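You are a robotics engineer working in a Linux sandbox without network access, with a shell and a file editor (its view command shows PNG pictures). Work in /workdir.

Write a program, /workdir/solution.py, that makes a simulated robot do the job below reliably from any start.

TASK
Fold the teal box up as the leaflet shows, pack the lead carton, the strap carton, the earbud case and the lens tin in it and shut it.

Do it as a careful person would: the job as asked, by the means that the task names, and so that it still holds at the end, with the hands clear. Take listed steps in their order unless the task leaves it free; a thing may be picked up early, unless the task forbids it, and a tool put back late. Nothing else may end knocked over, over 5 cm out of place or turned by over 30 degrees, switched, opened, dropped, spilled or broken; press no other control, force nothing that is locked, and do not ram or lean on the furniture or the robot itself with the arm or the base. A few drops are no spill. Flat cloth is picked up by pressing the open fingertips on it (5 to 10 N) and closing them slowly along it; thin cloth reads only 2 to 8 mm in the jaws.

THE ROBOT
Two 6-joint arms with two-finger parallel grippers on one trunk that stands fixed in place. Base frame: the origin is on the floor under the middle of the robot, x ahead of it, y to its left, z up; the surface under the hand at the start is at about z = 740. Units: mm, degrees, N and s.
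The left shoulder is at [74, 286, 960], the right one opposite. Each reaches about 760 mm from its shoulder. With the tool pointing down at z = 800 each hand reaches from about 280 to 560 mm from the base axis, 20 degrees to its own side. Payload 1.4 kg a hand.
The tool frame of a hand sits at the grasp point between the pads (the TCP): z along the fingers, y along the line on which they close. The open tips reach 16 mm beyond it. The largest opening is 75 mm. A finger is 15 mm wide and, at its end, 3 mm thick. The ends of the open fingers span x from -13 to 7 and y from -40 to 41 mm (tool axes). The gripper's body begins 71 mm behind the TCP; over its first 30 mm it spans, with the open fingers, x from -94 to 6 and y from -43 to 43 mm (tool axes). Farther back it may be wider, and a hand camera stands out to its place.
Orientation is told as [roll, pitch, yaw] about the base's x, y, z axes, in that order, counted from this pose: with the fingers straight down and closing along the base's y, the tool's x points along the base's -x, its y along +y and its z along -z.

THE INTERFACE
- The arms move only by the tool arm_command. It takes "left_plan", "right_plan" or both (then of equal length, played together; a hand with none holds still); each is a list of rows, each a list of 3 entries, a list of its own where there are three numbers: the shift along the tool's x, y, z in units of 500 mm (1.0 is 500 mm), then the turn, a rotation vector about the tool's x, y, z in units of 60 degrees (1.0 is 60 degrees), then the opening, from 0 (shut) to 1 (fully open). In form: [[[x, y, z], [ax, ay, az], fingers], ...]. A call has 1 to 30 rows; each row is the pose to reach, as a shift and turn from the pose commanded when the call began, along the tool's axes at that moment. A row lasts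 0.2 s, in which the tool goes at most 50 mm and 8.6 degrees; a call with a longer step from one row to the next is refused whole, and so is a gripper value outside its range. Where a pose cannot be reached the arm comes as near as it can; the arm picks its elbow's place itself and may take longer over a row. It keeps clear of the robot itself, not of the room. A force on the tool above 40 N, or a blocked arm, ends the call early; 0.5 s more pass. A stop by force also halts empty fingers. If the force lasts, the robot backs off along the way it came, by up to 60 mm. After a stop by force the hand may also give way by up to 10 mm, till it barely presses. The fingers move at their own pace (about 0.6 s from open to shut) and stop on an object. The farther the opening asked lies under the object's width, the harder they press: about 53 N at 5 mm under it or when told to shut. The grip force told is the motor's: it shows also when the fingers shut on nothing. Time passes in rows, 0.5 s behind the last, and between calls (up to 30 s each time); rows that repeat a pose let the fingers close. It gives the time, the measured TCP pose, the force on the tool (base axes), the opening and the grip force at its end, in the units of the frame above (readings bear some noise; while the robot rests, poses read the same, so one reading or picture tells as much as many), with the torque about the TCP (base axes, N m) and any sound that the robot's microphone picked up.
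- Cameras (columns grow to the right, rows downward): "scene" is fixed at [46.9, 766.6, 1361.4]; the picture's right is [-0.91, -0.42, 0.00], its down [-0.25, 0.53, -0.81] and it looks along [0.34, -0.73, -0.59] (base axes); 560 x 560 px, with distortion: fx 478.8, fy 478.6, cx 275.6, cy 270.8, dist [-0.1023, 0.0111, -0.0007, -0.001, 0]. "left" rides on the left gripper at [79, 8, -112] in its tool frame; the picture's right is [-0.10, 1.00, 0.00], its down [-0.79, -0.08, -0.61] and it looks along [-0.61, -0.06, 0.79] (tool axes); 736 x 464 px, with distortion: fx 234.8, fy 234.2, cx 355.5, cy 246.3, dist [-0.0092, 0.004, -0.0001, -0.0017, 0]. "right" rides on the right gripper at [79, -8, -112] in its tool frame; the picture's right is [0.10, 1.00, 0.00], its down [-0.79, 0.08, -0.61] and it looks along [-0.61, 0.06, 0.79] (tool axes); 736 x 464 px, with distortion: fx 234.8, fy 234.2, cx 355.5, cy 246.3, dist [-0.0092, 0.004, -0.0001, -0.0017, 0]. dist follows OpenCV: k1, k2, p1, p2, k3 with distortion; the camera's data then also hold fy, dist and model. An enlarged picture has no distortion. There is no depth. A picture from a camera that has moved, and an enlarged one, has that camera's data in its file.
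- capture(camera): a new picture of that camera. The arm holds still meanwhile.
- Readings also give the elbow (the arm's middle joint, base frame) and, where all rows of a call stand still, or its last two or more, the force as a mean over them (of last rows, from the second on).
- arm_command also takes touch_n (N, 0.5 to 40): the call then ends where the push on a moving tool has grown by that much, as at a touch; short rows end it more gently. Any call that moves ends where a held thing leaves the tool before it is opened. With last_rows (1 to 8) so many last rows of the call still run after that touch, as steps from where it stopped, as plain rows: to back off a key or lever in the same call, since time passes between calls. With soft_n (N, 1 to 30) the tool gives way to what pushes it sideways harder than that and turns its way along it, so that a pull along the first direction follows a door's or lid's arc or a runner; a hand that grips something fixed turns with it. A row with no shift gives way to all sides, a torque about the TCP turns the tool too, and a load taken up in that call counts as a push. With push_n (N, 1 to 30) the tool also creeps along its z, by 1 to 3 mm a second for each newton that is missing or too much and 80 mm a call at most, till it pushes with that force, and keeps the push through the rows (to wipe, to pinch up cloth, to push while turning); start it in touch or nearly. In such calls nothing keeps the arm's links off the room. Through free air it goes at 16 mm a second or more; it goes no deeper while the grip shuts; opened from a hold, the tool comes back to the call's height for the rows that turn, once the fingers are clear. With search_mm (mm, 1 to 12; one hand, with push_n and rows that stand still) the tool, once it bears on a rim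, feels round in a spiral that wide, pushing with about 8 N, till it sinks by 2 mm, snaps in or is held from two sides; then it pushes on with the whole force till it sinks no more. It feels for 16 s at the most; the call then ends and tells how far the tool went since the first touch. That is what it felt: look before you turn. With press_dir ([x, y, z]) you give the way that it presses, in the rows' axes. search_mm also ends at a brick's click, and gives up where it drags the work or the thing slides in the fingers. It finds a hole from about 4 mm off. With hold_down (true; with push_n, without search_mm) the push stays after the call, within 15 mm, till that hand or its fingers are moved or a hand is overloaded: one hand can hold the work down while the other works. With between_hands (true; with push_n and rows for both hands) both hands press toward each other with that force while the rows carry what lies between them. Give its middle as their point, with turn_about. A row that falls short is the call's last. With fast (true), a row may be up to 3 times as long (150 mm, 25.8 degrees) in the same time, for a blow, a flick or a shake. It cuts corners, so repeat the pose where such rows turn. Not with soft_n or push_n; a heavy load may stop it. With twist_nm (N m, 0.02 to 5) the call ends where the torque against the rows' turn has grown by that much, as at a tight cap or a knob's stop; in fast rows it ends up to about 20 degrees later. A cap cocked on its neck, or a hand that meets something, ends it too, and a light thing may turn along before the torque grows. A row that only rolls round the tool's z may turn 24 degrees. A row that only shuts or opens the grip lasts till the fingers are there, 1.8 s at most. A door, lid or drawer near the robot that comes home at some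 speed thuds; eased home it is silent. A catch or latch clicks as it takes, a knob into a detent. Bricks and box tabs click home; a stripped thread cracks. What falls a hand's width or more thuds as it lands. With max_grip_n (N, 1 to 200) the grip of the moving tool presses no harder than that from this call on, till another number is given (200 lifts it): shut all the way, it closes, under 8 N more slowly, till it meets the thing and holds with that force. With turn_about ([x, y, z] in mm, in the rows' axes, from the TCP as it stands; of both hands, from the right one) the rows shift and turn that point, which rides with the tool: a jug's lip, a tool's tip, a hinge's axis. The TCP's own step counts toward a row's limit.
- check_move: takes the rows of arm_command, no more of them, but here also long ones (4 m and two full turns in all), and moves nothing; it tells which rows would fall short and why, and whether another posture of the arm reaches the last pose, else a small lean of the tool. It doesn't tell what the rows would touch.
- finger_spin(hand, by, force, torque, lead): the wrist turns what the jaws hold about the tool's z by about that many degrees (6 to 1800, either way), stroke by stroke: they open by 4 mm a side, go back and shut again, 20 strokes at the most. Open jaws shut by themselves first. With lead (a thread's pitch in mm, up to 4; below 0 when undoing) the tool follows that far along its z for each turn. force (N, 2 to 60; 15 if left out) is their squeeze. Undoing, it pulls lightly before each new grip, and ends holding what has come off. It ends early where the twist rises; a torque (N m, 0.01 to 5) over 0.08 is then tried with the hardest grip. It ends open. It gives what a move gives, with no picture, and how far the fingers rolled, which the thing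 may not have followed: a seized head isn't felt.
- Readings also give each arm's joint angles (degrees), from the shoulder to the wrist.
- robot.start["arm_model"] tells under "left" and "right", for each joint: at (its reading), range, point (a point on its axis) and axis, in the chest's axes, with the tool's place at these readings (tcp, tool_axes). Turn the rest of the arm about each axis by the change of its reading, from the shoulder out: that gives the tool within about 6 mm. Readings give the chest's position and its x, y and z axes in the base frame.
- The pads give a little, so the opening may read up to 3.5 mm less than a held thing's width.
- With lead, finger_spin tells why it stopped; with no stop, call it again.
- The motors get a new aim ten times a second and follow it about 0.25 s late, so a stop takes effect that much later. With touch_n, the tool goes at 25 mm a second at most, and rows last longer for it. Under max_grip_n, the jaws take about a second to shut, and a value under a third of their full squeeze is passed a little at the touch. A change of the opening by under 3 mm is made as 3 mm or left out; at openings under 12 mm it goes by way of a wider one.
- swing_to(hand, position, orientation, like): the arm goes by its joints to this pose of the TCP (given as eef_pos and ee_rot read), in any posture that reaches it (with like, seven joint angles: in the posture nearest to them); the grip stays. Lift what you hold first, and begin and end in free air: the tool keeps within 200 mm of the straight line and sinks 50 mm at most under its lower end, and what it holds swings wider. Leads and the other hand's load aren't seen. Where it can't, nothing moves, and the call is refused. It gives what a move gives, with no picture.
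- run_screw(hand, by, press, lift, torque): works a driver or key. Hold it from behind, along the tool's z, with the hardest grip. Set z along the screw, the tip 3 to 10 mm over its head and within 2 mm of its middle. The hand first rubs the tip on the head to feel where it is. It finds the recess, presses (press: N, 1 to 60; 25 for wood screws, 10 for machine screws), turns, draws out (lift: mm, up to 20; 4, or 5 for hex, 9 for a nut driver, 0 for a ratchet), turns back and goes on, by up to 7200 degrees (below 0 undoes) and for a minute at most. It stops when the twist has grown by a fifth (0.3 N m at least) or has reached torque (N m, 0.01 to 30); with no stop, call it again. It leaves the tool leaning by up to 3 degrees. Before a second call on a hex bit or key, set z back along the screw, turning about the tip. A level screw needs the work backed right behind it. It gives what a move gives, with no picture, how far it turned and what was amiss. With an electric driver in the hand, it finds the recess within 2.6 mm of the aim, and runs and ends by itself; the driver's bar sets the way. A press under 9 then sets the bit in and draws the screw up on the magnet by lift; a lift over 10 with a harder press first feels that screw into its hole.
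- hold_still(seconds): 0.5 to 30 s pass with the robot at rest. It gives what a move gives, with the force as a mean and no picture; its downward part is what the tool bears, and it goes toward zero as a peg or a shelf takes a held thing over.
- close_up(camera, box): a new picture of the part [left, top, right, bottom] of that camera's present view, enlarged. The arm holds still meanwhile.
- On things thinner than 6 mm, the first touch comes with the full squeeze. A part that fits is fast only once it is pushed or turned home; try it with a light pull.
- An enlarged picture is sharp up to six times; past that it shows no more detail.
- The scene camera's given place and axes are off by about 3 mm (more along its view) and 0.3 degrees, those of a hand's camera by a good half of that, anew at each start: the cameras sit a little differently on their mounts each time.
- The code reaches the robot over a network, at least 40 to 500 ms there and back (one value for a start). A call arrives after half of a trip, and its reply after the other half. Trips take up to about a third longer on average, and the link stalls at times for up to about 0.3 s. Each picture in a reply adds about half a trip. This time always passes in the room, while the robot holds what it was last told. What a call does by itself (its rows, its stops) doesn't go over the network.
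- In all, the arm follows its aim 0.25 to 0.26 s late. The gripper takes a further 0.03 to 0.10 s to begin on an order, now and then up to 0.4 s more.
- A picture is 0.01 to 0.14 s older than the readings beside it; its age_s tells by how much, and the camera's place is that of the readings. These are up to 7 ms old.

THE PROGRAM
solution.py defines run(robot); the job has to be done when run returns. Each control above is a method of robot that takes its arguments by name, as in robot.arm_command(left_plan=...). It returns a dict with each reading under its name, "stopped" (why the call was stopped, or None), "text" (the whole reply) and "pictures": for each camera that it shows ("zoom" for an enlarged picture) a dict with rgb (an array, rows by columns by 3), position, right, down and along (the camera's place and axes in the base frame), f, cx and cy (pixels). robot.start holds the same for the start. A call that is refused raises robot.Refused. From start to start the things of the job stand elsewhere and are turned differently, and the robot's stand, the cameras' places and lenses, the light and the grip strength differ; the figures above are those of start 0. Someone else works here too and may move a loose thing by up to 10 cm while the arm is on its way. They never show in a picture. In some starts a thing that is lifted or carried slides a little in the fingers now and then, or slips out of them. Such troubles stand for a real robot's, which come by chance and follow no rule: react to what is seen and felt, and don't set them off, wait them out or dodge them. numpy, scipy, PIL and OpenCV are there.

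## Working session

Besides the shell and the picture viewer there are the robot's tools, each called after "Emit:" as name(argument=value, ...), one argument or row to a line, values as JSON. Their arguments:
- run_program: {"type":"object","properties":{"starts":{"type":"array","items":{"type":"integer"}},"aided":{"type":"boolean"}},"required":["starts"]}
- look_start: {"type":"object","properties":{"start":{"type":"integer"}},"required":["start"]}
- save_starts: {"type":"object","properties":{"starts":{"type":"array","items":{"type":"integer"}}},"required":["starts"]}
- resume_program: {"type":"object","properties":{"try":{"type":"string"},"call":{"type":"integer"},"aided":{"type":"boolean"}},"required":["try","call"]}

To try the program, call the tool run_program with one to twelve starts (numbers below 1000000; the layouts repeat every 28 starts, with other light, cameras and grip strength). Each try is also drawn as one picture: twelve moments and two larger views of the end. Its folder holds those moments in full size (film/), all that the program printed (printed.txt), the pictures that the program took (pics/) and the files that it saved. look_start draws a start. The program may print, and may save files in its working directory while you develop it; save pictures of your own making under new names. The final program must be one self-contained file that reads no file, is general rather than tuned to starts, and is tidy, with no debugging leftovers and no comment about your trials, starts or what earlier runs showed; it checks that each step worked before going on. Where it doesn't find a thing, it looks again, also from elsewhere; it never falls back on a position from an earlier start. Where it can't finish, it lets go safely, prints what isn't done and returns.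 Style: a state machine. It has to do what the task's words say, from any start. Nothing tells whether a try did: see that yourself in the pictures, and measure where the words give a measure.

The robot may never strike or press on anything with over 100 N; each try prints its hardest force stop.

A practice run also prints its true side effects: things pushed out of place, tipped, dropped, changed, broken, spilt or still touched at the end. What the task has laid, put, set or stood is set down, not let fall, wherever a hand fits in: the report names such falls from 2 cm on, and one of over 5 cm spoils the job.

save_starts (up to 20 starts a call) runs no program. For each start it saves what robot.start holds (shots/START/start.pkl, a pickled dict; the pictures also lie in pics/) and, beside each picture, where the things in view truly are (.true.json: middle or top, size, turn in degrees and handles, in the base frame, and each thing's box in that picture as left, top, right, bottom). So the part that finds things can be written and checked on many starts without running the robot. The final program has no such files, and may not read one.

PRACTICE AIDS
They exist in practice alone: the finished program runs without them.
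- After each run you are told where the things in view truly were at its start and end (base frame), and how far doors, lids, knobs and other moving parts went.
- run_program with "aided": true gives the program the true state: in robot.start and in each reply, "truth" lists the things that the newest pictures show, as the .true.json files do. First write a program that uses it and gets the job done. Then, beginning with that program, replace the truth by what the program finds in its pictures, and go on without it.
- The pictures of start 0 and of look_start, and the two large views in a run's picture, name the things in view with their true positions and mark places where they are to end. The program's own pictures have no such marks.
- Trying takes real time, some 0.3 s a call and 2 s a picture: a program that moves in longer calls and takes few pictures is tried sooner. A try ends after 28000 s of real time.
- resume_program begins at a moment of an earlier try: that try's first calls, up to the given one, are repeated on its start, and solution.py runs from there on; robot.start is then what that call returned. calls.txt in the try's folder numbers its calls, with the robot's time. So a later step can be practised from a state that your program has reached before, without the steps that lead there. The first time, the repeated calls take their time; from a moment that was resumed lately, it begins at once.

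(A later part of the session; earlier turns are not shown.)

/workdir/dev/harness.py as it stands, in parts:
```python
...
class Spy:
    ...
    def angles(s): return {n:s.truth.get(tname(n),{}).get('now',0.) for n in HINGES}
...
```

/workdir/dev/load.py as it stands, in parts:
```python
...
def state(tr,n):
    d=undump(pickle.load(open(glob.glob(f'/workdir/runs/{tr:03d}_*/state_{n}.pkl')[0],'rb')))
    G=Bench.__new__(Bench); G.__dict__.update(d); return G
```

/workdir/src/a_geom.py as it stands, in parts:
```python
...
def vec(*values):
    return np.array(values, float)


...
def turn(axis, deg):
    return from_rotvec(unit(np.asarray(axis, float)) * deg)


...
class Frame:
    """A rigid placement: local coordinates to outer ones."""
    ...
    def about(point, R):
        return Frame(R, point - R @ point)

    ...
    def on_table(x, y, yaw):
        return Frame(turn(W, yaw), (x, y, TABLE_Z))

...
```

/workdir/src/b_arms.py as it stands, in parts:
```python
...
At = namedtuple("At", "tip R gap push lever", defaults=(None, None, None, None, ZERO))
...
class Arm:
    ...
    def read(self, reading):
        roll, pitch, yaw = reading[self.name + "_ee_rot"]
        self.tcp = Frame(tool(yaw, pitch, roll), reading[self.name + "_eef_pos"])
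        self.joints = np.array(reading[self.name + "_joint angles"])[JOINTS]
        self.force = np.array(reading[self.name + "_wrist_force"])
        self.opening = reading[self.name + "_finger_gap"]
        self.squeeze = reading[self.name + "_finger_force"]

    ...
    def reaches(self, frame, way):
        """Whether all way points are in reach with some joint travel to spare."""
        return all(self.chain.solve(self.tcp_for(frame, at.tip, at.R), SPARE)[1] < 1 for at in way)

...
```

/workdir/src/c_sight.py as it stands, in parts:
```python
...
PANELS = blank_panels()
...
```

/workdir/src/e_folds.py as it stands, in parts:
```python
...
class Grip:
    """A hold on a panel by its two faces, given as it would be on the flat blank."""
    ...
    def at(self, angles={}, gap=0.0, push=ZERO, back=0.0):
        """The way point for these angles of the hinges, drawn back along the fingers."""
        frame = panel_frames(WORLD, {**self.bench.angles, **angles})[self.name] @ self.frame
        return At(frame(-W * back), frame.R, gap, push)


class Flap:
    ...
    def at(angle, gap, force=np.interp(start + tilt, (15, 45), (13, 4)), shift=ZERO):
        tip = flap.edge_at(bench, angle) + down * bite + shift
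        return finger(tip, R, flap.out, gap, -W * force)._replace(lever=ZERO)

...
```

```bash
cd /workdir; cat src/d_bench.py
```

```text
# ---------------------------------------------------------------- the bench

KEPT = 0.585            # share of a fold that a crease keeps
SETTING = 6.0           # seconds that it takes to set
HOLD = 18.0             # N with which one hand holds the box down
CLEAR = 120.0           # height at which the fingertips pass over the walls
WORLD = Frame()


def leaning(camera_side, lean=0.0):
    """Fingers down, the camera on the given side, and the hand leaning to that side."""
    return tool(heading(camera_side) - 180, -lean)


def finger(tip, R, side, gap, push=ZERO):
    """The way point that puts the fingertip on the given side of the hand at tip."""
    half = R[:, 1] * np.sign(R[:, 1] @ side) * gap / 2
    return At(tip - half, R, gap, push, half)


class Bench:
    """The arms, and what is known of the box."""

    def __init__(self, robot):
        self.arms = Arms(robot)
        self.left, self.right = self.arms.left, self.arms.right
        self.box = None
        self.angles = dict.fromkeys(HINGES, 0.0)
        self.box_touched = False

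    @property
    def near(self):
        """The box's side that faces the robot."""
        return -U * np.sign(self.box.R[0, 0])

    def own_side(self, arm):
        return V * np.sign(self.box.R[1, 1]) * (1 if arm is self.left else -1)

    def hands_for(self, end):
        """The arm at that end of the box, and the other one."""
        return (self.left, self.right) if self.own_side(self.left) @ end > 0 else (self.right, self.left)

    def move(self, arm, *way, **options):
        self.arms.move(self.box, {arm: way}, **options)

    def tip(self, arm):
        return arm.aim_in(self.box).t

    def rise(self, arm, height=CLEAR):
        tip = self.tip(arm)
        above = At(tip + W * max(height - tip[2], 0), arm.aim_in(self.box).R)
        self.move(arm, At(push=ZERO), self.drawn_in(arm, above), speed=25)

    def travel(self, arm, at, height=CLEAR):
        """Up, over and down to a way point."""
        if self.tip(arm)[2] < height - 10:
            self.rise(arm, height)
        above = at._replace(tip=at.tip + W * max(height - at.tip[2], 0))
        self.arms.swing(self.box, {arm: self.drawn_in(arm, above)})
        self.move(arm, at)

    def drawn_in(self, arm, at):
        """The way point, moved towards the shoulder or away from it as far as the arm needs."""
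        home = unit((self.box.inverse()(arm.chain.points[0]) - at.tip) * (1, 1, 0))
        shift = self.choose(arm, lambda shift: [at._replace(tip=at.tip + home * shift)],
                            (0, 15, -15, 30, -30, 45, -45, 60, 80, 100))
        return at._replace(tip=at.tip + home * shift)

    def withdraw(self, arm):
        """Up, and out of the other hand's way."""
        self.rise(arm)
        side = self.own_side(arm)
        self.arms.swing(self.box, {arm: self.drawn_in(arm, At(side * 200 + W * 150, leaning(side, 20), 50.0))})

    def park(self, arm):
        if self.tip(arm)[2] < CLEAR - 10:
            self.rise(arm)
        self.arms.swing(WORLD, {arm: At(vec(290, 330 if arm is self.left else -330, 960), tool(0), OPEN)})

    def choose(self, arm, plan, options):
        """The first option for which the arm reaches all of the plan's way points."""
        for option in options:
            if arm.reaches(self.box, plan(option)):
                return option
        raise Trouble(f"the {arm.name} hand cannot reach the box there")

    def look(self, arm, ranges={}):
        """Find the box, and the angles of the hinges given, in a picture of that hand."""
        fit = measure_box(self.arms.picture(arm.name), arm.error @ self.box, self.angles, ranges)
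        if fit.matched < 40 or fit.share < 0.45:
            raise Trouble(f"the {arm.name} hand does not see the box as expected")
        if self.box_touched:
            seen = arm.error.inverse() @ fit.pose
            self.box, self.box_touched = Frame.on_table(*seen.t[:2], seen.yaw), False
        arm.error, self.angles = fit.pose @ self.box.inverse(), fit.angles
        return fit

    @staticmethod
    def check_grip(arm):
        if not 1.0 < arm.opening < 6.0:
            raise Trouble(f"the {arm.name} hand has not got the card between its pads")

    def bear_down(self, arm, at, force):
        """Press with that force where the hand stands; the readings correct the first guess."""
        self.move(arm, at._replace(push=-W * force * 0.8), speed=4)
        force = force * 0.8 + np.clip(force - arm.force[2], -8, 8)
        self.move(arm, At(push=-W * force, lever=at.lever))
        self.box_touched = True
        return force

    def hold(self, arm, spot, force=HOLD, leans=(22, 27, 32, 16, 10)):
        """Hold the box down at a spot with the shut fingers; returns the force told."""
        def way(lean):
            R = leaning(self.own_side(arm), lean)
            tip = spot + W * (CARD + 6 * sin(lean))
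            return [At(tip - R[:, 2] * 90, R, 0.0), At(tip + W * 12, R, 0.0), At(tip, R, 0.0)]

        above, over, down = way(self.choose(arm, way, leans))
        self.travel(arm, above, 100)
        self.look(arm)
        self.move(arm, over)
        self.move(arm, down, speed=4)
        return self.bear_down(arm, down, force)

    def drag(self, arm, x, y):
        """Slide the box over the table with the fingertips on its bottom."""
        force = self.hold(arm, self.own_side(arm) * 30, 16)
        start, aim = self.box, arm.aim_in(self.box)
        shift = vec(x, y, TABLE_Z) - start.t
        count = int(np.linalg.norm(shift) / 40) + 1
        for share in np.arange(1, count + 1) / count:
            self.box = Frame(start.R, start.t + share * shift)
            self.move(arm, At(aim.t, aim.R, push=start.R.T @ unit(shift) * 6 - W * force), speed=12)
            force += np.clip(16 - arm.force[2], -6, 6) * 0.7
            note("drag", arm.force, force)
        self.box = Frame(start.R, self.box(arm.tip_in(self.box).t - aim.t) * (1, 1, 0) + W * TABLE_Z)
        self.move(arm, At(aim.t, aim.R, push=ZERO))
        self.rise(arm, 90)
        self.look(arm)

    def carry(self, arm, at, goal):
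        """Slide the box to a pose by a wall that the hand holds at this way point."""
        seen = self.box.inverse() @ goal
        steps = [between(WORLD, seen, share) @ Frame(at.R, at.tip) for share in np.linspace(0, 1, 7)[1:]]
        self.move(arm, *[At(step.t, step.R, push=ZERO) for step in steps], speed=12, spin=4)
        self.box, self.box_touched = goal, True
        self.arms.settle(arm)

    def against(self, arm, way, holder, force, **options):
        """Lead one hand along the way while the holder takes up its push."""
        counter = [At(push=-W * force - 0.5 * at.push * (1, 1, 0)) for at in way]
        self.arms.move(self.box, {arm: way, holder: counter}, **options)
        self.box_touched = True
```

```bash
cd /workdir; cat src/e_folds.py dev/harness.py dev/mk.py
```

```text
# -------------------------------------------------------------------- folds

SIDES = ("left side", "right side")


class Grip:
    """A hold on a panel by its two faces, given as it would be on the flat blank."""

    def __init__(self, bench, name, spot, come_from, camera_side, lean):
        self.bench, self.name = bench, name
        z = -come_from * cos(lean) - camera_side * sin(lean)
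        x = camera_side * cos(lean) - come_from * sin(lean)
        self.frame = Frame(np.array([x, np.cross(z, x), z]).T, vec(*spot[:2], CARD / 2))

    def at(self, angles={}, gap=0.0, push=ZERO, back=0.0):
        """The way point for these angles of the hinges, drawn back along the fingers."""
        frame = panel_frames(WORLD, {**self.bench.angles, **angles})[self.name] @ self.frame
        return At(frame(-W * back), frame.R, gap, push)


class Flap:
    """A panel that lies on the table, with the place on its free edge where a hand takes it."""

    def __init__(self, hinges, edge, camera_side):
        self.hinges, self.name, self.camera_side = hinges, hinges[-1], camera_side
        root = PANELS[hinges[0]]
        self.edge, self.out, self.axis = vec(*edge[:2], 0), root.outward, root.axis
        self.length = (self.edge - root.hinge) @ self.out

    def bent(self, angle):
        return dict.fromkeys(self.hinges, angle / len(self.hinges))

    def angle(self, bench):
        return sum(bench.angles[name] for name in self.hinges)

    def edge_at(self, bench, angle):
        return panel_frames(WORLD, {**bench.angles, **self.bent(angle)})[self.name](self.edge)

    def measure(self, bench, arm, low, high):
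        others = self.angle(bench) - bench.angles[self.name]
        bench.look(arm, {self.name: (low - others, high - others)})
        bench.angles.update(self.bent(self.angle(bench)))
        return self.angle(bench)


def pinch_up(bench, arm, flap):
    """Raise a flap's edge: one fingertip holds the card down, the other takes the edge up."""
    length, out = flap.length, flap.out
    wide = min(OPEN, length + 23)

    def outer(roll, gap, height=0.0, force=0.0, share=1.0):
        at = finger(flap.edge + out * 7 + W * (height + 6 * sin(lean)),
                    turn(flap.axis, roll) @ leaning(flap.camera_side, lean), out, gap, -W * force)
        return at._replace(lever=at.lever * share)

    def inner(roll, force, gap=length - 8, share=1.0):
        tip = flap.edge - out * (span - 7) + W * (CARD + 6 * sin(lean) + 3 * sin(max(roll, 0)))
        at = finger(tip, turn(flap.axis, roll) @ leaning(flap.camera_side, lean), -out, span, -W * force)
        return at._replace(gap=gap, lever=at.lever * share)

    span = length + 16
    for top, lean in product((36, 32, 28, 24, 20), (0, 6, 12, 18, 24)):
        if arm.reaches(bench.box, [outer(-3, wide, 60), outer(-6, wide), inner(top, 0)]):
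            break
    bench.travel(arm, outer(-3, wide, 60))
    bench.look(arm)
    bench.move(arm, outer(-3, wide, 9))
    bench.arms.settle(arm)
    bench.bear_down(arm, outer(-3, wide, share=0), 9)
    bench.move(arm, outer(-3, length + 7, force=9, share=0), outer(-6, length + 7, force=9),
               outer(-6, span, force=9), outer(-2, span, force=9, share=0))
    force = bench.bear_down(arm, inner(-2, 0, span, 0.7), 23)
    bench.move(arm, *[inner(-2, force, share=0.7)] * 4, inner(0, force), inner(5, force), spin=2, max_grip_n=9)
    note("squeeze", top, lean, arm.opening - length, arm.squeeze, arm.force)
    span = arm.opening
    if span > length - 4:
        bench.move(arm, inner(7, force), inner(top, force), spin=2, max_grip_n=15)
        note("rolled", arm.opening - length, arm.squeeze, arm.force)
        bench.arms.call("hold_still", seconds=SETTING)
        bench.move(arm, inner(top * KEPT, force), spin=4)
    bench.move(arm, At(gap=wide, push=-W * 8), At(push=ZERO), max_grip_n=200)
    bench.move(arm, At(bench.tip(arm) + out * 8 + W * 25), outer(0, wide, 70))
    bench.angles.update(flap.bent(top * KEPT))
    return flap.measure(bench, arm, 0, 50)


def take(bench, arm, flap, tilt, lean):
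    """Close the fingers on a raised flap while rising with it, till it lies between the pads."""
    start = flap.angle(bench) - 1
    R = turn(flap.axis, -tilt) @ leaning(flap.camera_side, lean)
    down = turn(flap.axis, -tilt) @ -W
    bite = min((flap.edge_at(bench, start)[2] - 6 * sin(lean) * cos(tilt) - 0.5) / cos(tilt), 26)
    wide = min(OPEN, flap.length * cos(start + tilt) + 16)

    def at(angle, gap, force=np.interp(start + tilt, (15, 45), (13, 4)), shift=ZERO):
        tip = flap.edge_at(bench, angle) + down * bite + shift
        return finger(tip, R, flap.out, gap, -W * force)._replace(lever=ZERO)

    bench.travel(arm, at(start, wide, 0, flap.out * 6 + W * 60))
    bench.look(arm)
    bench.move(arm, at(start, wide, 0, flap.out * 6 + W * 12))
    bench.arms.settle(arm)
    way, angle = [at(start, wide, 2, flap.out * 6), at(start, wide - 10)], start
    for gap in np.arange(wide - 14, 12, -3.5):
        way.append(at(angle, gap))
        angle = max(start, np.degrees(np.arctan2(bite, gap) + np.arcsin(CARD / np.hypot(bite, gap))) - tilt)
    way += [at(min(angle + 5, 90 - tilt), 0.0)] * 3 + [at(90 - tilt, 0.0, 4)]
    bench.move(arm, *way, speed=4)
    bench.box_touched = True
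    note("taken", bite, arm.opening, arm.squeeze, arm.force)
    bench.check_grip(arm)
    bench.angles.update(flap.bent(90 - tilt))
    return Grip(bench, flap.name, flap.edge - flap.out * bite, flap.out, flap.camera_side, lean)


def grasp(bench, arm, grip, angles={}, back=55.0, gap=36.0):
    """Come at a standing panel along the fingers, and close them on it."""
    bench.travel(arm, grip.at(angles, gap, back=back))
    bench.look(arm)
    bench.move(arm, grip.at(angles, gap, back=back - 10), grip.at(angles, gap))
    bench.arms.settle(arm)
    bench.move(arm, *[grip.at(angles)] * 3)
    bench.box_touched = True
    bench.check_grip(arm)


def let_go(bench, arm, grip, angles, back=55.0, gap=30.0):
    """Follow the card as it springs back to these angles, open, and draw back."""
    bench.angles.update(angles)
    bench.move(arm, grip.at(), grip.at(gap=gap), grip.at(gap=gap), spin=5, speed=8)
    bench.move(arm, grip.at(gap=gap, back=back))


def side_flap(bench, name):
    panel, side = PANELS[name], bench.own_side(bench.left)
    return Flap((name,), panel.hinge + panel.outward * panel.length + side * 25, side)


def lay_over(bench, arm, grip, flap, hand_top, goal):
    """Fold a gripped wall inwards as far as the hand turns, then on with one finger, and come back."""
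    name = flap.name
    radius = (grip.frame.t - PANELS[name].hinge) @ flap.out

    def force(angle):
        down = min(24, 6.0 * angle / (radius * (max(-cos(angle), 0) + 0.25 * sin(angle))))
        return -(W + 0.22 * flap.out) * down

    def tight(angle, share):
        return grip.at({name: angle}, push=force(angle) * share)

    def loose(angle):
        back = turn(flap.axis, angle) @ -W
        return finger(grip.at({name: angle}).tip + back * CARD / 2, grip.at({name: hand_top}).R, back, 14, force(angle))

    first = bench.angles[name]
    bench.move(arm, *[tight(a, np.interp(a, (first, 110), (0.3, 1))) for a in np.linspace(first, hand_top, 6)[1:]], spin=4)
    bench.move(arm, *[loose(a) for a in np.linspace(hand_top + 4, goal, 5)], loose(goal), speed=3)
    miss = (arm.tip_in(bench.box).t - bench.tip(arm))[2]
    bench.move(arm, loose(goal)._replace(push=force(goal) - W * miss))
    bench.arms.call("hold_still", seconds=SETTING)
    bench.move(arm, *[loose(a) for a in np.linspace(goal, hand_top, 4)[1:]], *[tight(hand_top, 0.7)] * 2, speed=4)
    bench.move(arm, *[tight(a, np.interp(a, (90, hand_top), (0.1, 0.7))) for a in np.linspace(hand_top, 90, 4)[1:]], spin=5)


def twist_plan(bench, arm, name, spot, come_from, goal):
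    """The grip with which the hand turns a standing panel farthest towards the goal, and its first and last angle."""
    angle, outward = bench.angles[name], PANELS[name].outward
    plans = []
    for lean, ahead, camera_side in product((0, 10, -10), (0, 15, 30), (outward, -outward)):
        grip = Grip(bench, name, spot, come_from, camera_side, lean)
        first = last = angle + np.clip(goal - angle, -ahead, ahead)
        if arm.reaches(bench.box, [grip.at({name: first}, back=50), grip.at({name: first})]):
            for further in np.linspace(first, goal, int(abs(goal - first) / 8) + 2)[1:]:
                if not arm.reaches(bench.box, [grip.at({name: further})]):
                    break
                last = further
            if last == goal:
                return grip, first, last
            plans.append((grip, first, last))
    if not plans:
        raise Trouble(f"the {arm.name} hand cannot reach the {name}")
    return min(plans, key=lambda plan: abs(goal - plan[2]))


def twist_ear(bench, arm, name, rest):
    """Turn an ear between the fingers till it will rest at this angle, or as far as the hand goes."""
    ear, side = PANELS[name], PANELS[PANELS[name].parent]
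    spot = side.hinge + side.outward * 26 + ear.outward * 110
    grip, first, last = twist_plan(bench, arm, name, spot, side.outward, min(rest / KEPT, 150))
    note(name, first, last, grip.frame.R[:, 0])
    grasp(bench, arm, grip, {name: first}, back=50)
    bench.move(arm, *[grip.at({name: angle}) for angle in np.linspace(first, last, 12)], grip.at({name: last}))
    bench.arms.call("hold_still", seconds=SETTING)
    rest = max(last * KEPT, first)
    bench.move(arm, *[grip.at({name: angle}) for angle in np.linspace(last, rest, 6)])
    let_go(bench, arm, grip, {name: rest}, back=50)
    bench.look(arm, {name: (-30, 120)})


def shift_box(bench, arm, goal):
    """Take the box by a side wall that stands, and slide it to another pose."""
    def way(option):
        name, lean = option
        wall, side = PANELS[name], bench.own_side(arm)
        grip = Grip(bench, name, wall.hinge + wall.outward * 28 + side * 20, wall.outward, side, lean)
        end = bench.box.inverse() @ goal @ Frame(grip.at().R, grip.at().tip)
        return grip, [grip.at(back=55), grip.at(), At(end.t, end.R), At(end.t + W * 55, end.R)]

    walls = sorted((name for name in SIDES if bench.angles[name] > 70), key=lambda name: -PANELS[name].outward @ bench.near)
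    grip = way(bench.choose(arm, lambda option: way(option)[1], product(walls, (0, 12, 24))))[0]
    grasp(bench, arm, grip)
    bench.carry(arm, grip.at(), goal)
    let_go(bench, arm, grip, {})
    bench.look(arm)
import pickle,io
np.set_printoptions(precision=1,suppress=True,linewidth=160)
TN={'front':'front wall','top':'wall top','inner':'inner wall','back':'back wall','flap':'lid flap','left wing':'left lid wing','right wing':'right lid wing'}
def tname(n): return 'teal box '+TN.get(n,n)
def short(n): return ''.join(w[0] for w in n.split()).upper() if ' ' in n else n
def fmt(a,lim=1.5): return ' '.join(f'{short(k)}={v:.0f}' for k,v in a.items() if abs(v)>lim)
def jerr(h,r):
    try: a=getattr(DEV,h); q=np.array(r[h+'_joint angles'])[JOINTS]; return f'q={q.round().astype(int)} e={q-a.aim}'
    except NameError: return ''
class Spy:
    """counts calls and keeps the truth"""
    def __init__(s,robot,n=0):
        s.robot=robot; s.start=robot.start; s.Refused=robot.Refused; s.n=n; s.truth={}; s.note(robot.start)
    def note(s,r):
        if r.get('truth'):
            s.fresh={t['name']:t for t in r['truth']}; s.truth.update(s.fresh)
    def __getattr__(s,k):
        def f(**a):
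            r=getattr(s.robot,k)(**a); s.n+=1; s.last=r; s.note(r); s.log(k,a,r); return r
        return f
    def log(s,k,a,r):
        if k!='arm_command': return
        with open('log.txt','a') as f:
            for h in HANDS:
                if h+'_plan' in a: f.write(f"{s.n} {h[0]} n={len(a[h+'_plan'])} p={r[h+'_eef_pos']} r={r[h+'_ee_rot']} F={r[h+'_wrist_force']} g={r[h+'_finger_gap']},{r[h+'_finger_force']} {jerr(h,r)} {r['stopped'] or ''} {[l for l in r['text'].splitlines() if 'sound' in l or 'heard' in l] or ''}\n")
    def angles(s): return {n:s.truth.get(tname(n),{}).get('now',0.) for n in HINGES}
    def seen(s): return {n:s.fresh[tname(n)]['now'] for n in HINGES if tname(n) in s.fresh}
    def pose(s):
        b=s.truth['teal box']; return Frame.on_table(*b['centre'][:2],b['yaw'])
def dump(o):
    if isinstance(o,dict): return {k:dump(v) for k,v in o.items()}
    if type(o).__name__ in('Frame','Arm','Chain'): return ('OBJ',type(o).__name__,dump(o.__dict__))
    return o
def undump(o):
    if isinstance(o,dict): return {k:undump(v) for k,v in o.items()}
    if isinstance(o,tuple) and len(o)==3 and isinstance(o[0],str) and o[0]=='OBJ':
        c=globals()[o[1]]; x=c.__new__(c); x.__dict__.update(undump(o[2])); return x
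    return o
def draw(picture,pose,angles,name=None):
    im=cv2.resize(((picture.rgb[...,::-1]/255.)**.8*255).astype(np.uint8),None,fx=2,fy=2,interpolation=cv2.INTER_CUBIC)
    rim=visible_rim(picture,panel_frames(pose,angles)); o=find_edges(picture,rim,2)
    for p,d in zip(rim.pixels,o): cv2.circle(im,tuple(np.round((p*2+.5)*8).astype(int)),12,(0,255,255) if abs(d)<1.2 else (0,0,255),-1,cv2.LINE_AA,3)
    if name: cv2.imwrite(name,im)
    return im
def note(*a): print('    ',*[np.round(x,1) if not isinstance(x,str) else x for x in a])
class Dev(Bench):
    def __init__(s,robot):
        if STATE:
            d=undump(pickle.loads(STATE)); spy=Spy(robot,d.pop('n')); spy.truth={**d.pop('truth'),**spy.truth}
            s.arms=Arms.__new__(Arms); s.arms.robot=spy; s.__dict__.update(d); s.arms.left,s.arms.right=s.left,s.right; s.left.chain.low[2]=s.right.chain.low[2]=30
        else:
            spy=Spy(robot); Bench.__init__(s,spy); s.box=spy.pose() if spy.truth else None; s.scene={k:v for k,v in robot.start['pictures']['scene'].items() if k!='rgb'}
        s.spy=spy; global DEV; DEV=s
    def mark(s,name=''):
        d={k:v for k,v in s.__dict__.items() if k not in('spy','arms')}
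        pickle.dump(dump(dict(d,n=s.spy.n,truth=s.spy.truth)),open(f'state_{s.spy.n}.pkl','wb')); print('MARK',name,s.spy.n)
    def tell(s):
        b=s.spy.truth.get('teal box')
        return f"{fmt(s.spy.seen())} {np.array(b['centre']).astype(int)} {b['yaw']} {b.get('tilt') or ''}" if b else ''
    def look(s,arm,ranges={},**k):
        global measure_box
        real=measure_box; box={}
        def spy(P,*a):
            f=real(P,*a); box['f']=f; draw(P,f.pose,f.angles,f'fit_{s.spy.n:03d}.jpg')
            pickle.dump(dump(dict(data=P.data,pose=a[0],angles=a[1],ranges=a[2],truth=s.spy.angles())),open(f'look_{s.spy.n:03d}.pkl','wb')); return f
        measure_box=spy
        try: return Bench.look(s,arm,ranges,**k)
        finally:
            measure_box=real; f=box.get('f')
            if f and (ranges or VERBOSE or f.share<.55): print(f'[{s.spy.n}] {arm.name[0]} {f.matched} {f.share:.2f}',fmt({n:f.angles[n] for n in ranges},-1),'| true',s.tell())
    def peek(s,say='',arm=None):
        s.arms.picture((arm or s.left).name); print(f'[{s.spy.n}]',say,s.tell())
    def zoom(s,say='',p=(0,0,30),size=380):
        P=Picture(dict(s.scene,rgb=np.zeros((560,560,3),np.uint8))); q=s.box(vec(*p)); c=P.project(q[None])[0]
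        h=max(47,size/2*P.focal[0]/P.camera.inverse()(q)[2]); c=np.clip(c,h,560-h)
        s.arms.picture('scene',[c[0]-h,c[1]-h,c[0]+h,c[1]+h]); print(f'[{s.spy.n}]',say,s.tell())
    def stepwise(s,on=True):
        real=Bench.move
        def move(arm,*way,**o):
            for at in way: real(s,arm,at,**o); s.show(arm)
        s.move=move if on else real.__get__(s)
    def show(s,arm,say=''):
        a,b=arm.tip_in(s.box),arm.aim_in(s.box)
        print(f'   {say} {arm.name[0]} tip',a.t,'err',a.t-b.t,to_rotvec(a.R@b.R.T),'F',s.box.R.T@arm.force,'gap',arm.opening,arm.squeeze,'q',arm.joints.round().astype(int),arm.joints-arm.aim)
VERBOSE=False
_init=Picture.__init__
def _keep(s,data): _init(s,data); s.data=data
Picture.__init__=_keep
import sys,glob
st=None
if len(sys.argv)>2:
    st=open(glob.glob(f'runs/{int(sys.argv[2]):03d}_*/state_{sys.argv[3]}.pkl')[0],'rb').read()
src=''.join(open(f).read() for f in sorted(glob.glob('src/[a-y]_*.py')))+f'STATE={st!r}\n'+open('dev/harness.py').read()+open(f'dev/{sys.argv[1]}.py').read()
open('solution.py','w').write(src)
```

```bash
cd /workdir; for f in e21 e22 e23 e24 e25 e26 e27 e32 e33 t15 load sheet; do echo "## $f"; cat dev/$f.py; done; ls runs | tail -5
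```

```text
## e21
def lay_over(G,arm,grip,flap,hand_top,goal):
    name=flap.name; hinge=PANELS[name].hinge
    r=(grip.frame.t-hinge)@flap.out
    def force(a):
        down=min(24,6.0*a/(r*(max(-cos(a),0)+0.25*sin(a))))
        return -W*down-flap.out*0.22*down
    def tight(a,s=1): return grip.at({name:a},push=force(a)*s)
    def loose(a):
        at=grip.at({name:a}); n=turn(flap.axis,a)@-W
        return finger(at.tip+n*CARD/2,grip.at({name:hand_top}).R,n,14,force(a))
    a0=G.angles[name]
    G.move(arm,*[tight(a,np.interp(a,(a0,110),(.3,1))) for a in np.linspace(a0,hand_top,6)[1:]],spin=4); G.peek('twisted'); G.show(arm)
    G.move(arm,*[loose(a) for a in np.linspace(hand_top+4,goal,5)],loose(goal),speed=3); G.peek('over'); G.show(arm); G.zoom()
    miss=(arm.tip_in(G.box).t-G.tip(arm))[2]
    G.move(arm,loose(goal)._replace(push=force(goal)-W*miss),speed=3); G.peek('trim'); G.show(arm)
    G.arms.call('hold_still',seconds=6); G.peek('held'); G.show(arm)
    G.move(arm,*[loose(a) for a in np.linspace(goal,hand_top,4)[1:]],*[tight(hand_top,.7)]*2,speed=4); G.peek('back'); G.show(arm)
    G.move(arm,*[tight(a,np.interp(a,(90,hand_top),(.1,.7))) for a in np.linspace(hand_top,90,4)[1:]],spin=5); G.peek('up'); G.show(arm)
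def side(G,name):
    L=G.left; flap=side_flap(G,name)
    for _ in range(3):
        if pinch_up(G,L,flap)>=11: break
    G.mark()
    def way(o):
        top,tilt,lean=o
        g=Grip(G,name,flap.edge-flap.out*10,flap.out,flap.camera_side,lean)
        return [At(flap.edge-flap.out*25+W*h,turn(flap.axis,-tilt)@leaning(flap.camera_side,lean)) for h in (0,70)]+[g.at({name:top})]
    o=G.choose(L,way,product((135,130,125,120),(15,0),(0,8,16,24))); print(o)
    grip=take(G,L,flap,*o[1:]); G.mark('taken')
    lay_over(G,L,grip,flap,o[0],155)
    let_go(G,L,grip,{name:90}); flap.measure(G,L,50,110); G.mark()
def run(robot):
    G=Dev(robot)
    side(G,'left side'); side(G,'right side'); G.zoom()
## e22
def lay_over(G,arm,grip,flap,hand_top,goal):
    name=flap.name; hinge=PANELS[name].hinge
    r=(grip.frame.t-hinge)@flap.out
    def force(a):
        down=min(24,6.0*a/(r*(max(-cos(a),0)+0.25*sin(a))))
        return -W*down-flap.out*0.22*down
    def tight(a,s=1): return grip.at({name:a},push=force(a)*s)
    def loose(a):
        at=grip.at({name:a}); n=turn(flap.axis,a)@-W
        return finger(at.tip+n*CARD/2,grip.at({name:hand_top}).R,n,14,force(a))
    a0=G.angles[name]
    G.move(arm,*[tight(a,np.interp(a,(a0,110),(.3,1))) for a in np.linspace(a0,hand_top,6)[1:]],spin=4); 
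    G.move(arm,*[loose(a) for a in np.linspace(hand_top+4,goal,5)],loose(goal),speed=3); 
    miss=(arm.tip_in(G.box).t-G.tip(arm))[2]
    G.move(arm,loose(goal)._replace(push=force(goal)-W*miss),speed=3); 
    G.arms.call('hold_still',seconds=6); G.peek('held'); G.show(arm)
    G.move(arm,*[loose(a) for a in np.linspace(goal,hand_top,4)[1:]],*[tight(hand_top,.7)]*2,speed=4); 
    G.move(arm,*[tight(a,np.interp(a,(90,hand_top),(.1,.7))) for a in np.linspace(hand_top,90,4)[1:]],spin=5); 
def side(G,name,after=None):
    L=G.left; flap=side_flap(G,name)
    for _ in range(3):
        if flap.angle(G)>=11 or pinch_up(G,L,flap)>=11: break
    G.mark()
    def way(o):
        top,tilt,lean=o
        g=Grip(G,name,flap.edge-flap.out*10,flap.out,flap.camera_side,lean)
        return [At(flap.edge-flap.out*25+W*h,turn(flap.axis,-tilt)@leaning(flap.camera_side,lean)) for h in (0,70)]+[g.at({name:top})]
    o=G.choose(L,way,product((135,130,125,120),(15,0),(0,8,16,24))); print(o)
    grip=take(G,L,flap,*o[1:]); G.mark('taken')
    lay_over(G,L,grip,flap,o[0],155)
    if after: G.carry(L,grip.at({name:90}),after); G.peek('carried')
    let_go(G,L,grip,{name:90}); G.angles.update({name[:-4]+e+'ear':-20 for e in ('front ','back ')}); G.look(L,{name:(60,110),**{name[:-4]+e+'ear':(-40,10) for e in ('front ','back ')}}); G.mark()

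def ear(G,arm,name):
    for _ in range(3):
        a=G.angles[name]
        if abs(a-88)<6: break
        goal=150
        grip,first=ear_grip(G,arm,name,a,goal); print(first,grip.frame.R)
        grasp(G,arm,grip,{name:first})
        G.move(arm,*[grip.at({name:x}) for x in np.linspace(first,goal,12)],grip.at({name:goal})); G.arms.call('hold_still',seconds=6); G.peek(f'twisted {first} {goal}',arm); G.show(arm); G.zoom()
        G.move(arm,*[grip.at({name:x}) for x in np.linspace(goal,88,6)])
        let_go(G,arm,grip,{name:88}); G.look(arm,{name:(40,120)})
def run(robot):
    G=Dev(robot)
    G.hold(G.left,V*105); G.mark(); ear(G,G.right,'left front ear'); G.mark(); ear(G,G.right,'right front ear'); G.rise(G.left); G.mark()
## e23
def sweep_ear(bench, arm, name, goal):
    """Push an ear round its crease with one finger, low down, so that its side wall stays put."""
    ear, wall = PANELS[name], PANELS[PANELS[name].parent]
    inward, end, radius = -wall.outward, ear.outward, 42.0
    root = wall.hinge + end * 73.3 + W * 10

    def at(angle, lean, height=0.0, load=1.0):
        along, onward = end * cos(angle) + inward * sin(angle), inward * cos(angle) - end * sin(angle)
        bulk = CARD / 2 + 6 * abs(sin(angle)) + 4 * max(-cos(angle), 0)
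        return finger(root + along * radius - onward * bulk + W * height, leaning(end, lean), -inward, 45.0,
                      onward * load * max(angle, 0) * 1.3 / radius)

    first = bench.angles[name] - 16
    lean = bench.choose(arm, lambda lean: [at(first, lean, 70), at(first, lean), at(90, lean, 70), at(goal, lean)], (15, 22, 29, 8))
    bench.travel(arm, at(first, lean, 70, load=0), 90)
    bench.look(arm)
    bench.move(arm, at(first, lean, 45, load=0), at(first, lean, load=0))
    bench.show(arm,'down')
    for part in np.array_split(np.linspace(first, goal, 13)[1:], 3):
        bench.move(arm, *[at(a, lean) for a in part], speed=8)
        bench.show(arm,f'swept {part[-1]}'); bench.peek('swept',arm)
    for _ in range(2):
        bench.arms.insist(arm, 3); bench.show(arm,'insist')
    bench.arms.call("hold_still", seconds=SETTING)
    bench.peek('held',arm); bench.zoom()
    bench.move(arm, *[at(a, lean, load=0.3) for a in (120, 100, 80)], at(62, lean, load=0), at(62, lean, 70, load=0), speed=10)
    bench.angles[name] = goal * KEPT
    bench.look(arm, {name: (-30, 120)})
def run(robot):
    G=Dev(robot)
    for n in('left front ear','right front ear'): sweep_ear(G,G.right,n,145); G.mark()
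    G.withdraw(G.left); G.hold(G.right,-V*35,22); G.mark()
    for n in('left back ear','right back ear'): sweep_ear(G,G.left,n,148); G.mark()
    G.withdraw(G.right); G.mark(); G.zoom()
## e24
def ear(G,arm,name,rest=88):
    for _ in range(3):
        if G.angles[name]>rest-12: break
        twist_ear(G,arm,name,rest)
def run(robot):
    G=Dev(robot)
    shift_box(G,G.left,Frame.on_table(370,60,-15)); G.peek('shifted'); G.mark()
    G.hold(G.left,V*200,12); G.mark(); ear(G,G.right,'left front ear'); G.mark(); ear(G,G.right,'right front ear'); G.withdraw(G.right); G.withdraw(G.left); G.mark()
## e25
def ear(G,arm,name,rest=88):
    for _ in range(3):
        if G.angles[name]>rest-12: break
        twist_ear(G,arm,name,rest)
def run(robot):
    G=Dev(robot)
    G.hold(G.right,-V*160,12); G.mark(); ear(G,G.left,'left back ear'); G.mark(); ear(G,G.left,'right back ear'); G.withdraw(G.right); G.withdraw(G.left); G.zoom(); G.mark()
## e26
def lift_front(G,arm,holder,grip,force,top):
    def at(a,e,push,down=5):
        ang={'front':a,'top':(e-a)/2,'inner':(e-a)/2}
        w=grip.at(ang,push=V*push-W*down)
        return w._replace(lever=panel_frames(WORLD,ang)['front'](PANELS['top'].hinge)-w.tip)
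    e0=G.angles['top']*2
    G.against(arm,[at(a,np.interp(a,(0,35),(e0,top)),np.interp(a,(0,35),(0,10))) for a in (9,18,27,35)],holder,force,speed=4,spin=3); G.peek('35',arm); G.show(arm)
    G.against(arm,[at(a,top,np.interp(a,(35,90),(10,14))) for a in (45,55,65)],holder,force,speed=3,spin=3); G.peek('65',arm); G.show(arm)
    G.against(arm,[at(a,top,np.interp(a,(35,90),(10,14))) for a in (75,82,90)],holder,force,speed=3,spin=3); G.peek('90',arm); G.show(arm); G.show(holder)
    G.arms.call('hold_still',seconds=5); G.peek('held',arm); G.show(arm); G.zoom()
    G.against(arm,[at(a,top-(90-a)*.8,np.interp(a,(53,90),(0,10)),2) for a in (80,70,60,53)],holder,force,speed=5,spin=4); G.peek('back',arm); G.show(arm)
    b=(top-37*.8-53)/2
    let_go(G,arm,grip,{'front':53,'top':b,'inner':b}); G.look(arm,{'front':(20,90),'inner':(-20,60)})
def run(robot):
    G=Dev(robot); R=G.right
    G.park(R); shift_box(G,G.left,Frame.on_table(370,20,-8)); G.peek('shifted'); G.park(G.left); G.mark()
    flap=Flap(('top','inner'),vec(0,-187.5),G.near)
    for _ in range(3):
        if flap.angle(G)>=11 or pinch_up(G,R,flap)>=11: break
    G.mark()
    force=G.hold(G.left,V*60,20,leans=(30,35,25)); G.mark()
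    def way(o):
        top,tilt,lean=o
        g=Grip(G,'inner',flap.edge-flap.out*15,flap.out,flap.camera_side,lean)
        return [At(flap.edge-flap.out*25+W*h,turn(flap.axis,-tilt)@leaning(flap.camera_side,lean)) for h in (0,70)]+[g.at({'front':90,'top':(top-90)/2,'inner':(top-90)/2})]
    o=G.choose(R,way,product((110,105,100,95),(15,),(0,8,16))); print(o)
    grip=take(G,R,flap,*o[1:]); G.peek('taken',R); G.mark('taken')
    lift_front(G,R,G.left,grip,force,o[0]); G.zoom(); G.mark()
## e27
def roll(a,b): return {'front':a,'top':b*.2,'inner':b*.8}
def lift_front(G,arm,holder,grip,force,top):
    def at(a,e,push,down=4):
        ang={**G.angles,**roll(a,e-a)}
        w=grip.at(ang,push=V*push-W*down)
        return w._replace(lever=panel_frames(WORLD,ang)['front'](PANELS['top'].hinge)-w.tip)
    e0=G.angles['top']+G.angles['inner']
    G.against(arm,[at(a,np.interp(a,(0,45),(e0,top)),np.interp(a,(0,35),(0,6))) for a in (9,18,27,36,45)],holder,force,speed=4,spin=3); G.peek('45',arm); G.show(arm)
    G.against(arm,[at(a,top,6) for a in (55,65,75)],holder,force,speed=4,spin=3); G.peek('75',arm); G.show(arm)
    G.against(arm,[at(a,top,6) for a in (82,90)],holder,force,speed=4,spin=3); G.peek('90',arm); G.show(arm); G.show(holder)
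    G.arms.call('hold_still',seconds=5); G.peek('held',arm); G.show(arm)
    G.against(arm,[at(a,top-(90-a)*.6,np.interp(a,(53,90),(0,4)),2) for a in (80,70,60,53)],holder,force,speed=5,spin=4); G.peek('back',arm); G.show(arm)
    let_go(G,arm,grip,roll(53,top-37*.6-53)); G.look(arm,{'front':(20,90),'inner':(-20,60)})
def run(robot):
    G=Dev(robot); R=G.right
    grip=Grip(G,'inner',vec(0,-187.5+10.6),-V,G.near,8)
    lift_front(G,R,G.left,grip,20,110); G.zoom(); G.mark()
## e32
def snd(G): return [l for l in G.spy.last['text'].splitlines() if 'sound' in l.lower() or 'click' in l]
def run(robot):
    G=Dev(robot); R=G.right; L=G.left; arm=R
    G.angles.update(front=49,top=5,inner=32); U0=-65; LEAN=-25
    def mv(say,*w,**o):
        try: G.move(R,*w,**o)
        except Trouble as e: print(e)
        s=snd(G); G.peek(f'{say} {s}',R); G.show(R)
    def at(a,t,i,r,tilt,gap,N,off=0,lean=-10):
        fr=panel_frames(WORLD,{**G.angles,'front':a,'top':t,'inner':i})['inner']
        n=fr.R@-W
        return finger(fr(vec(U0,-136.3-r,0))+n*(off+1.5),turn(-U,-tilt)@leaning(G.near,lean),V,gap,-n*N)
    a,t,i=(G.angles[k] for k in('front','top','inner'))
    G.travel(R,at(a,t,i,60,20,56,0,15)); G.look(R)
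    G.move(R,at(a,t,i,38,20,56,0,12)); G.arms.settle(R)
    w=[(a,t,i,38,20,56,0),(62,6,40,38,20,56,1.5),(75,8,50,38,20,56,3),(83,11,62,38,20,56,3),(88,15,75,38,20,56,4),(90,15,95,38,15,52,5),(90,15,110,39,8,46,6),(90,18,125,41,0,40,6)]
    mv('rolled',*[at(*x) for x in w],speed=5,spin=3)
    Rf=leaning(G.near,LEAN)
    mv('pinch',At(vec(U0,-66,26),Rf,30.,-W*5),At(vec(U0,-73.4,26),Rf,0.,ZERO),At(),At(),At(),At(),speed=4)
    G.arms.call('hold_still',seconds=3); G.mark()
    mv('loose',*[At(gap=13.)]*3)
    lever=Rf@vec(-85,0,-87)
    for f in (10,20,30):
        mv(f'press {f}',At(vec(U0,-73.4,15),Rf,push=-W*f,lever=lever),At(),At(),At(),speed=3)
    G.zoom(p=(0,-70,40),size=240); G.mark()
    mv('pinch',*[At(gap=0.)]*5); G.arms.call('hold_still',seconds=3); G.peek(str(snd(G)),R)
    mv('open',At(push=ZERO),*[At(gap=40.)]*3)
## e33
def snd(G): return [l for l in G.spy.last['text'].splitlines() if ':' not in l or not any(l.startswith(k) for k in ('left','right','chest','clock'))]
def run(robot):
    G=Dev(robot); R=G.right; L=G.left
    def mv(say,*w,**o):
        try: G.move(R,*w,**o)
        except Trouble as e: print(e)
        s=snd(G); k=[k for k in G.spy.last if not k.startswith(('left','right','chest'))]; G.peek(f'{say} {s} {k}',R); G.show(R)
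    Rf=leaning(G.near,-25); U0=-65
    mv('pinch',*[At(gap=0.)]*5)
    mv('loose',*[At(gap=13.)]*5)
    mv('pinch',*[At(gap=0.)]*5)
    mv('loose',*[At(gap=13.)]*5)
    G.move(R,At(vec(U0,-73.4,22),Rf,push=ZERO),At(gap=24.),At(),At(vec(U0,-73.4,90))); G.peek('up',R)
    G.rise(L); G.park(L); G.arms.call('hold_still',seconds=10)
    G.angles.update(front=90,top=80,inner=100); G.look(R,{'inner':(60,120)}); G.park(R); G.zoom(p=(0,-70,30),size=240); G.mark()
## t15
exec(open('/workdir/dev/load.py').read())
G=state(75,331); R=G.right; L=G.left; print(G.box.t,G.box.yaw,G.angles)
for lean in (0,15,30,45):
  g=Grip(G,'flap',vec(0,303),V,-U,lean); print('lean',lean)
  for b in (0,15,30,45,55,65,75):
    l=b*.65
    print('  ',b,g.at({'back':b,'lid':l,'flap':0}).tip.round(),[e for e in range(30,131,10) if L.reaches(G.box,[g.at({'back':b,'lid':l,'flap':e-b-l})])])
## load
import glob,pickle,json,sys
for f in sorted(glob.glob('/workdir/src/[a-y]_*.py')): exec(compile(open(f).read(),f,'exec'))
STATE=None
exec(compile(open('/workdir/dev/harness.py').read(),'harness','exec'))
def state(tr,n):
    d=undump(pickle.load(open(glob.glob(f'/workdir/runs/{tr:03d}_*/state_{n}.pkl')[0],'rb')))
    G=Bench.__new__(Bench); G.__dict__.update(d); return G
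## sheet
import sys,glob,cv2,numpy as np
d=glob.glob(f'runs/{int(sys.argv[1]):03d}_*')[0]
kind=sys.argv[2] if len(sys.argv)>2 else 'zoom'
fs=sorted(f for f in glob.glob(d+'/pics/*.png') if any(k in f.split('/')[-1] for k in kind.split(',')) and not f.split('/')[-1].startswith('000'))
if len(sys.argv)>3: fs=eval('fs['+sys.argv[3]+']') if ':' in sys.argv[3] else [fs[int(i)] for i in sys.argv[3].split(',')]
H=int(sys.argv[4]) if len(sys.argv)>4 else 380
ims=[]
for f in fs:
    im=cv2.imread(f); im=cv2.resize(im,(int(im.shape[1]*H/im.shape[0]),H),interpolation=cv2.INTER_AREA); im=((im/255.)**.8*255).astype(np.uint8)
    cv2.putText(im,f.split('/')[-1][:-4],(4,16),0,.55,(0,255,255),2); ims.append(im)
rows=[[]]
for im in ims:
    if sum(i.shape[1] for i in rows[-1])+im.shape[1]>1560: rows.append([])
    rows[-1].append(im)
rows=[np.hstack(r) for r in rows]; W=max(r.shape[1] for r in rows)
cv2.imwrite('tmp/a.png',np.vstack([np.pad(r,((0,0),(0,W-r.shape[1]),(0,0))) for r in rows]))
071_start26
072_start26
073_start26
074_start26
075_start26
```

View /workdir/start0/pics/000_scene.png

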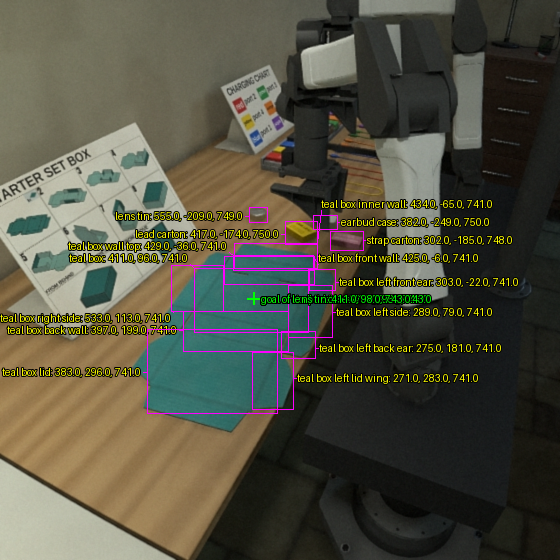

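```bash
cd /workdir; cat > dev/t16.py <<'E'
exec(open('/workdir/dev/load.py').read())
G=state(75,331); R=G.right; L=G.left; L.error=R.error=Frame(); print({k:round(v) for k,v in G.angles.items()})
G.angles.update({'front':90,'top':90,'inner':90,'left side':90,'right side':90})
def tipped(at,a,h='back'):
    p=PANELS[h]; T=Frame.about(p.hinge,turn(p.axis,-a))@Frame(at.R,at.tip); return At(T.t,T.R)
for pose in ((377,3,-7),(377,80,-7),(420,60,-7),(377,80,10)):
  G.box=Frame.on_table(*pose); print(pose)
  for arm in (L,R):
    for cs,leans in ((-V,(40,30)),(V,(-25,-15))):
      for lean in leans:
        for v in (-20,30):
          g=Grip(G,'left side',vec(-96.6-26,v),-U,cs,lean)
          ok=[a for a in range(0,101,10) if arm.reaches(G.box,[tipped(g.at(),a)])]
          print('  ',arm.name,'side cam',cs[1],'lean',lean,'v',v,ok)
    for lean in (0,15,30):
        g=Grip(G,'front',vec(-20,-76.7-26),-V,-U,lean)
        print('  ',arm.name,'front',lean,[a for a in range(0,101,10) if arm.reaches(G.box,[tipped(g.at(),a)])])
E
python3 dev/t16.py
```

```text
{'front': 90, 'top': 80, 'inner': 108, 'back': 0, 'lid': 0, 'flap': 0, 'left side': 88, 'left wing': 0, 'left front ear': 90, 'left back ear': 88, 'right side': 88, 'right wing': 0, 'right front ear': 80, 'right back ear': 92}
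(377, 3, -7)
   left side cam -1.0 lean 40 v -20 [70, 80, 90, 100]
   left side cam -1.0 lean 40 v 30 [60, 70, 80, 90, 100]
   left side cam -1.0 lean 30 v -20 [60, 70, 80, 90, 100]
   left side cam -1.0 lean 30 v 30 [50, 60, 70, 80, 90, 100]
   left side cam 1.0 lean -25 v -20 [0, 10, 20, 30, 40, 50, 60, 70, 80, 90]
   left side cam 1.0 lean -25 v 30 [0, 10, 20, 30, 40, 50, 60, 70, 80, 90, 100]
   left side cam 1.0 lean -15 v -20 [0, 10, 20, 30, 40, 50, 60, 70, 80, 90]
   left side cam 1.0 lean -15 v 30 [0, 10, 20, 30, 40, 50, 60, 70, 80, 90]
   left front 0 [10, 20, 30, 40, 50, 60, 70, 80]
   left front 15 [0, 10, 20, 30, 40, 50, 60, 70, 80]
   left front 30 [0, 10, 20, 30, 40, 50, 60, 70, 80]
   right side cam -1.0 lean 40 v -20 [0, 10, 20, 30, 40]
   right side cam -1.0 lean 40 v 30 [0, 10, 20, 30, 40]
   right side cam -1.0 lean 30 v -20 [0, 10, 20, 30, 40]
   right side cam -1.0 lean 30 v 30 [0, 10, 20, 30]
   right side cam 1.0 lean -25 v -20 []
   right side cam 1.0 lean -25 v 30 []
   right side cam 1.0 lean -15 v -20 []
   right side cam 1.0 lean -15 v 30 []
   right front 0 [0, 10, 20]
   right front 15 [0, 10, 20]
   right front 30 [0, 10, 20, 30]
(377, 80, -7)
   left side cam -1.0 lean 40 v -20 [50, 60, 70, 80, 90, 100]
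   left side cam -1.0 lean 40 v 30 [40, 50, 60, 70, 80, 90, 100]
   left side cam -1.0 lean 30 v -20 [40, 50, 60, 70, 80, 90, 100]
   left side cam -1.0 lean 30 v 30 [30, 40, 50, 60, 70, 80, 90, 100]
   left side cam 1.0 lean -25 v -20 [0, 10, 20, 30, 40, 50, 60, 70, 80]
   left side cam 1.0 lean -25 v 30 [0, 10, 20, 30, 40, 50, 60, 70, 80]
   left side cam 1.0 lean -15 v -20 [0, 10, 20, 30, 40, 50, 60, 70]
   left side cam 1.0 lean -15 v 30 [0, 10, 20, 30, 40, 50, 60, 70]
   left front 0 [0, 10, 20, 30, 40, 50, 60, 70]
   left front 15 [0, 10, 20, 30, 40, 50, 60, 70, 80]
   left front 30 [0, 10, 20, 30, 40, 50, 60, 70, 80]
   right side cam -1.0 lean 40 v -20 [0, 10, 20, 30]
   right side cam -1.0 lean 40 v 30 [0, 10, 20]
   right side cam -1.0 lean 30 v -20 [0, 10, 20]
   right side cam -1.0 lean 30 v 30 [0, 10, 20]
   right side cam 1.0 lean -25 v -20 []
   right side cam 1.0 lean -25 v 30 []
   right side cam 1.0 lean -15 v -20 []
   right side cam 1.0 lean -15 v 30 []
   right front 0 [0, 10]
   right front 15 [0, 10]
   right front 30 [0, 10, 20]
(420, 60, -7)
   left side cam -1.0 lean 40 v -20 [50, 60, 70, 80, 90, 100]
   left side cam -1.0 lean 40 v 30 [40, 50, 60, 70, 80, 90, 100]
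   left side cam -1.0 lean 30 v -20 [40, 50, 60, 70, 80, 90, 100]
   left side cam -1.0 lean 30 v 30 [30, 40, 50, 60, 70, 80, 90, 100]
   left side cam 1.0 lean -25 v -20 [0, 10, 20, 30, 40, 50, 60, 70, 80]
   left side cam 1.0 lean -25 v 30 [0, 10, 20, 30, 40, 50, 60, 70, 80]
   left side cam 1.0 lean -15 v -20 [0, 10, 20, 30, 40, 50, 60, 70, 80]
   left side cam 1.0 lean -15 v 30 [0, 10, 20, 30, 40, 50, 60, 70, 80]
   left front 0 [0, 10, 20, 30, 40, 50, 60, 70]
   left front 15 [0, 10, 20, 30, 40, 50, 60, 70, 80]
   left front 30 [0, 10, 20, 30, 40, 50, 60, 70, 80]
   right side cam -1.0 lean 40 v -20 [0, 10, 20, 30]
   right side cam -1.0 lean 40 v 30 [0, 10, 20]
   right side cam -1.0 lean 30 v -20 [0, 10, 20]
   right side cam -1.0 lean 30 v 30 [0, 10, 20]
   right side cam 1.0 lean -25 v -20 []
   right side cam 1.0 lean -25 v 30 []
   right side cam 1.0 lean -15 v -20 []
   right side cam 1.0 lean -15 v 30 []
   right front 0 [0]
   right front 15 [0, 10]
   right front 30 [0, 10, 20]
(377, 80, 10)
   left side cam -1.0 lean 40 v -20 [80, 90, 100]
   left side cam -1.0 lean 40 v 30 [70, 80, 90, 100]
   left side cam -1.0 lean 30 v -20 [70, 80, 90, 100]
   left side cam -1.0 lean 30 v 30 [70, 80, 90, 100]
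   left side cam 1.0 lean -25 v -20 [0, 10, 20, 30, 40, 50, 60, 70, 80, 90, 100]
   left side cam 1.0 lean -25 v 30 [0, 10, 20, 30, 40, 50, 60, 70, 80, 90, 100]
   left side cam 1.0 lean -15 v -20 [0, 10, 20, 30, 40, 50, 60, 70, 80, 90]
   left side cam 1.0 lean -15 v 30 [0, 10, 20, 30, 40, 50, 60, 70, 80, 90]
   left front 0 [0, 10, 20, 30, 40, 50, 60, 70, 80]
   left front 15 [0, 10, 20, 30, 40, 50, 60, 70, 80]
   left front 30 [0, 10, 20, 30, 40, 50, 60, 70]
   right side cam -1.0 lean 40 v -20 [0, 10, 20, 30, 40]
   right side cam -1.0 lean 40 v 30 [0, 10, 20, 30]
   right side cam -1.0 lean 30 v -20 [0, 10, 20, 30]
   right side cam -1.0 lean 30 v 30 [0, 10, 20]
   right side cam 1.0 lean -25 v -20 []
   right side cam 1.0 lean -25 v 30 []
   right side cam 1.0 lean -15 v -20 []
   right side cam 1.0 lean -15 v 30 []
   right front 0 [0]
   right front 15 [0, 10, 20]
   right front 30 [0, 10, 20, 30]
```

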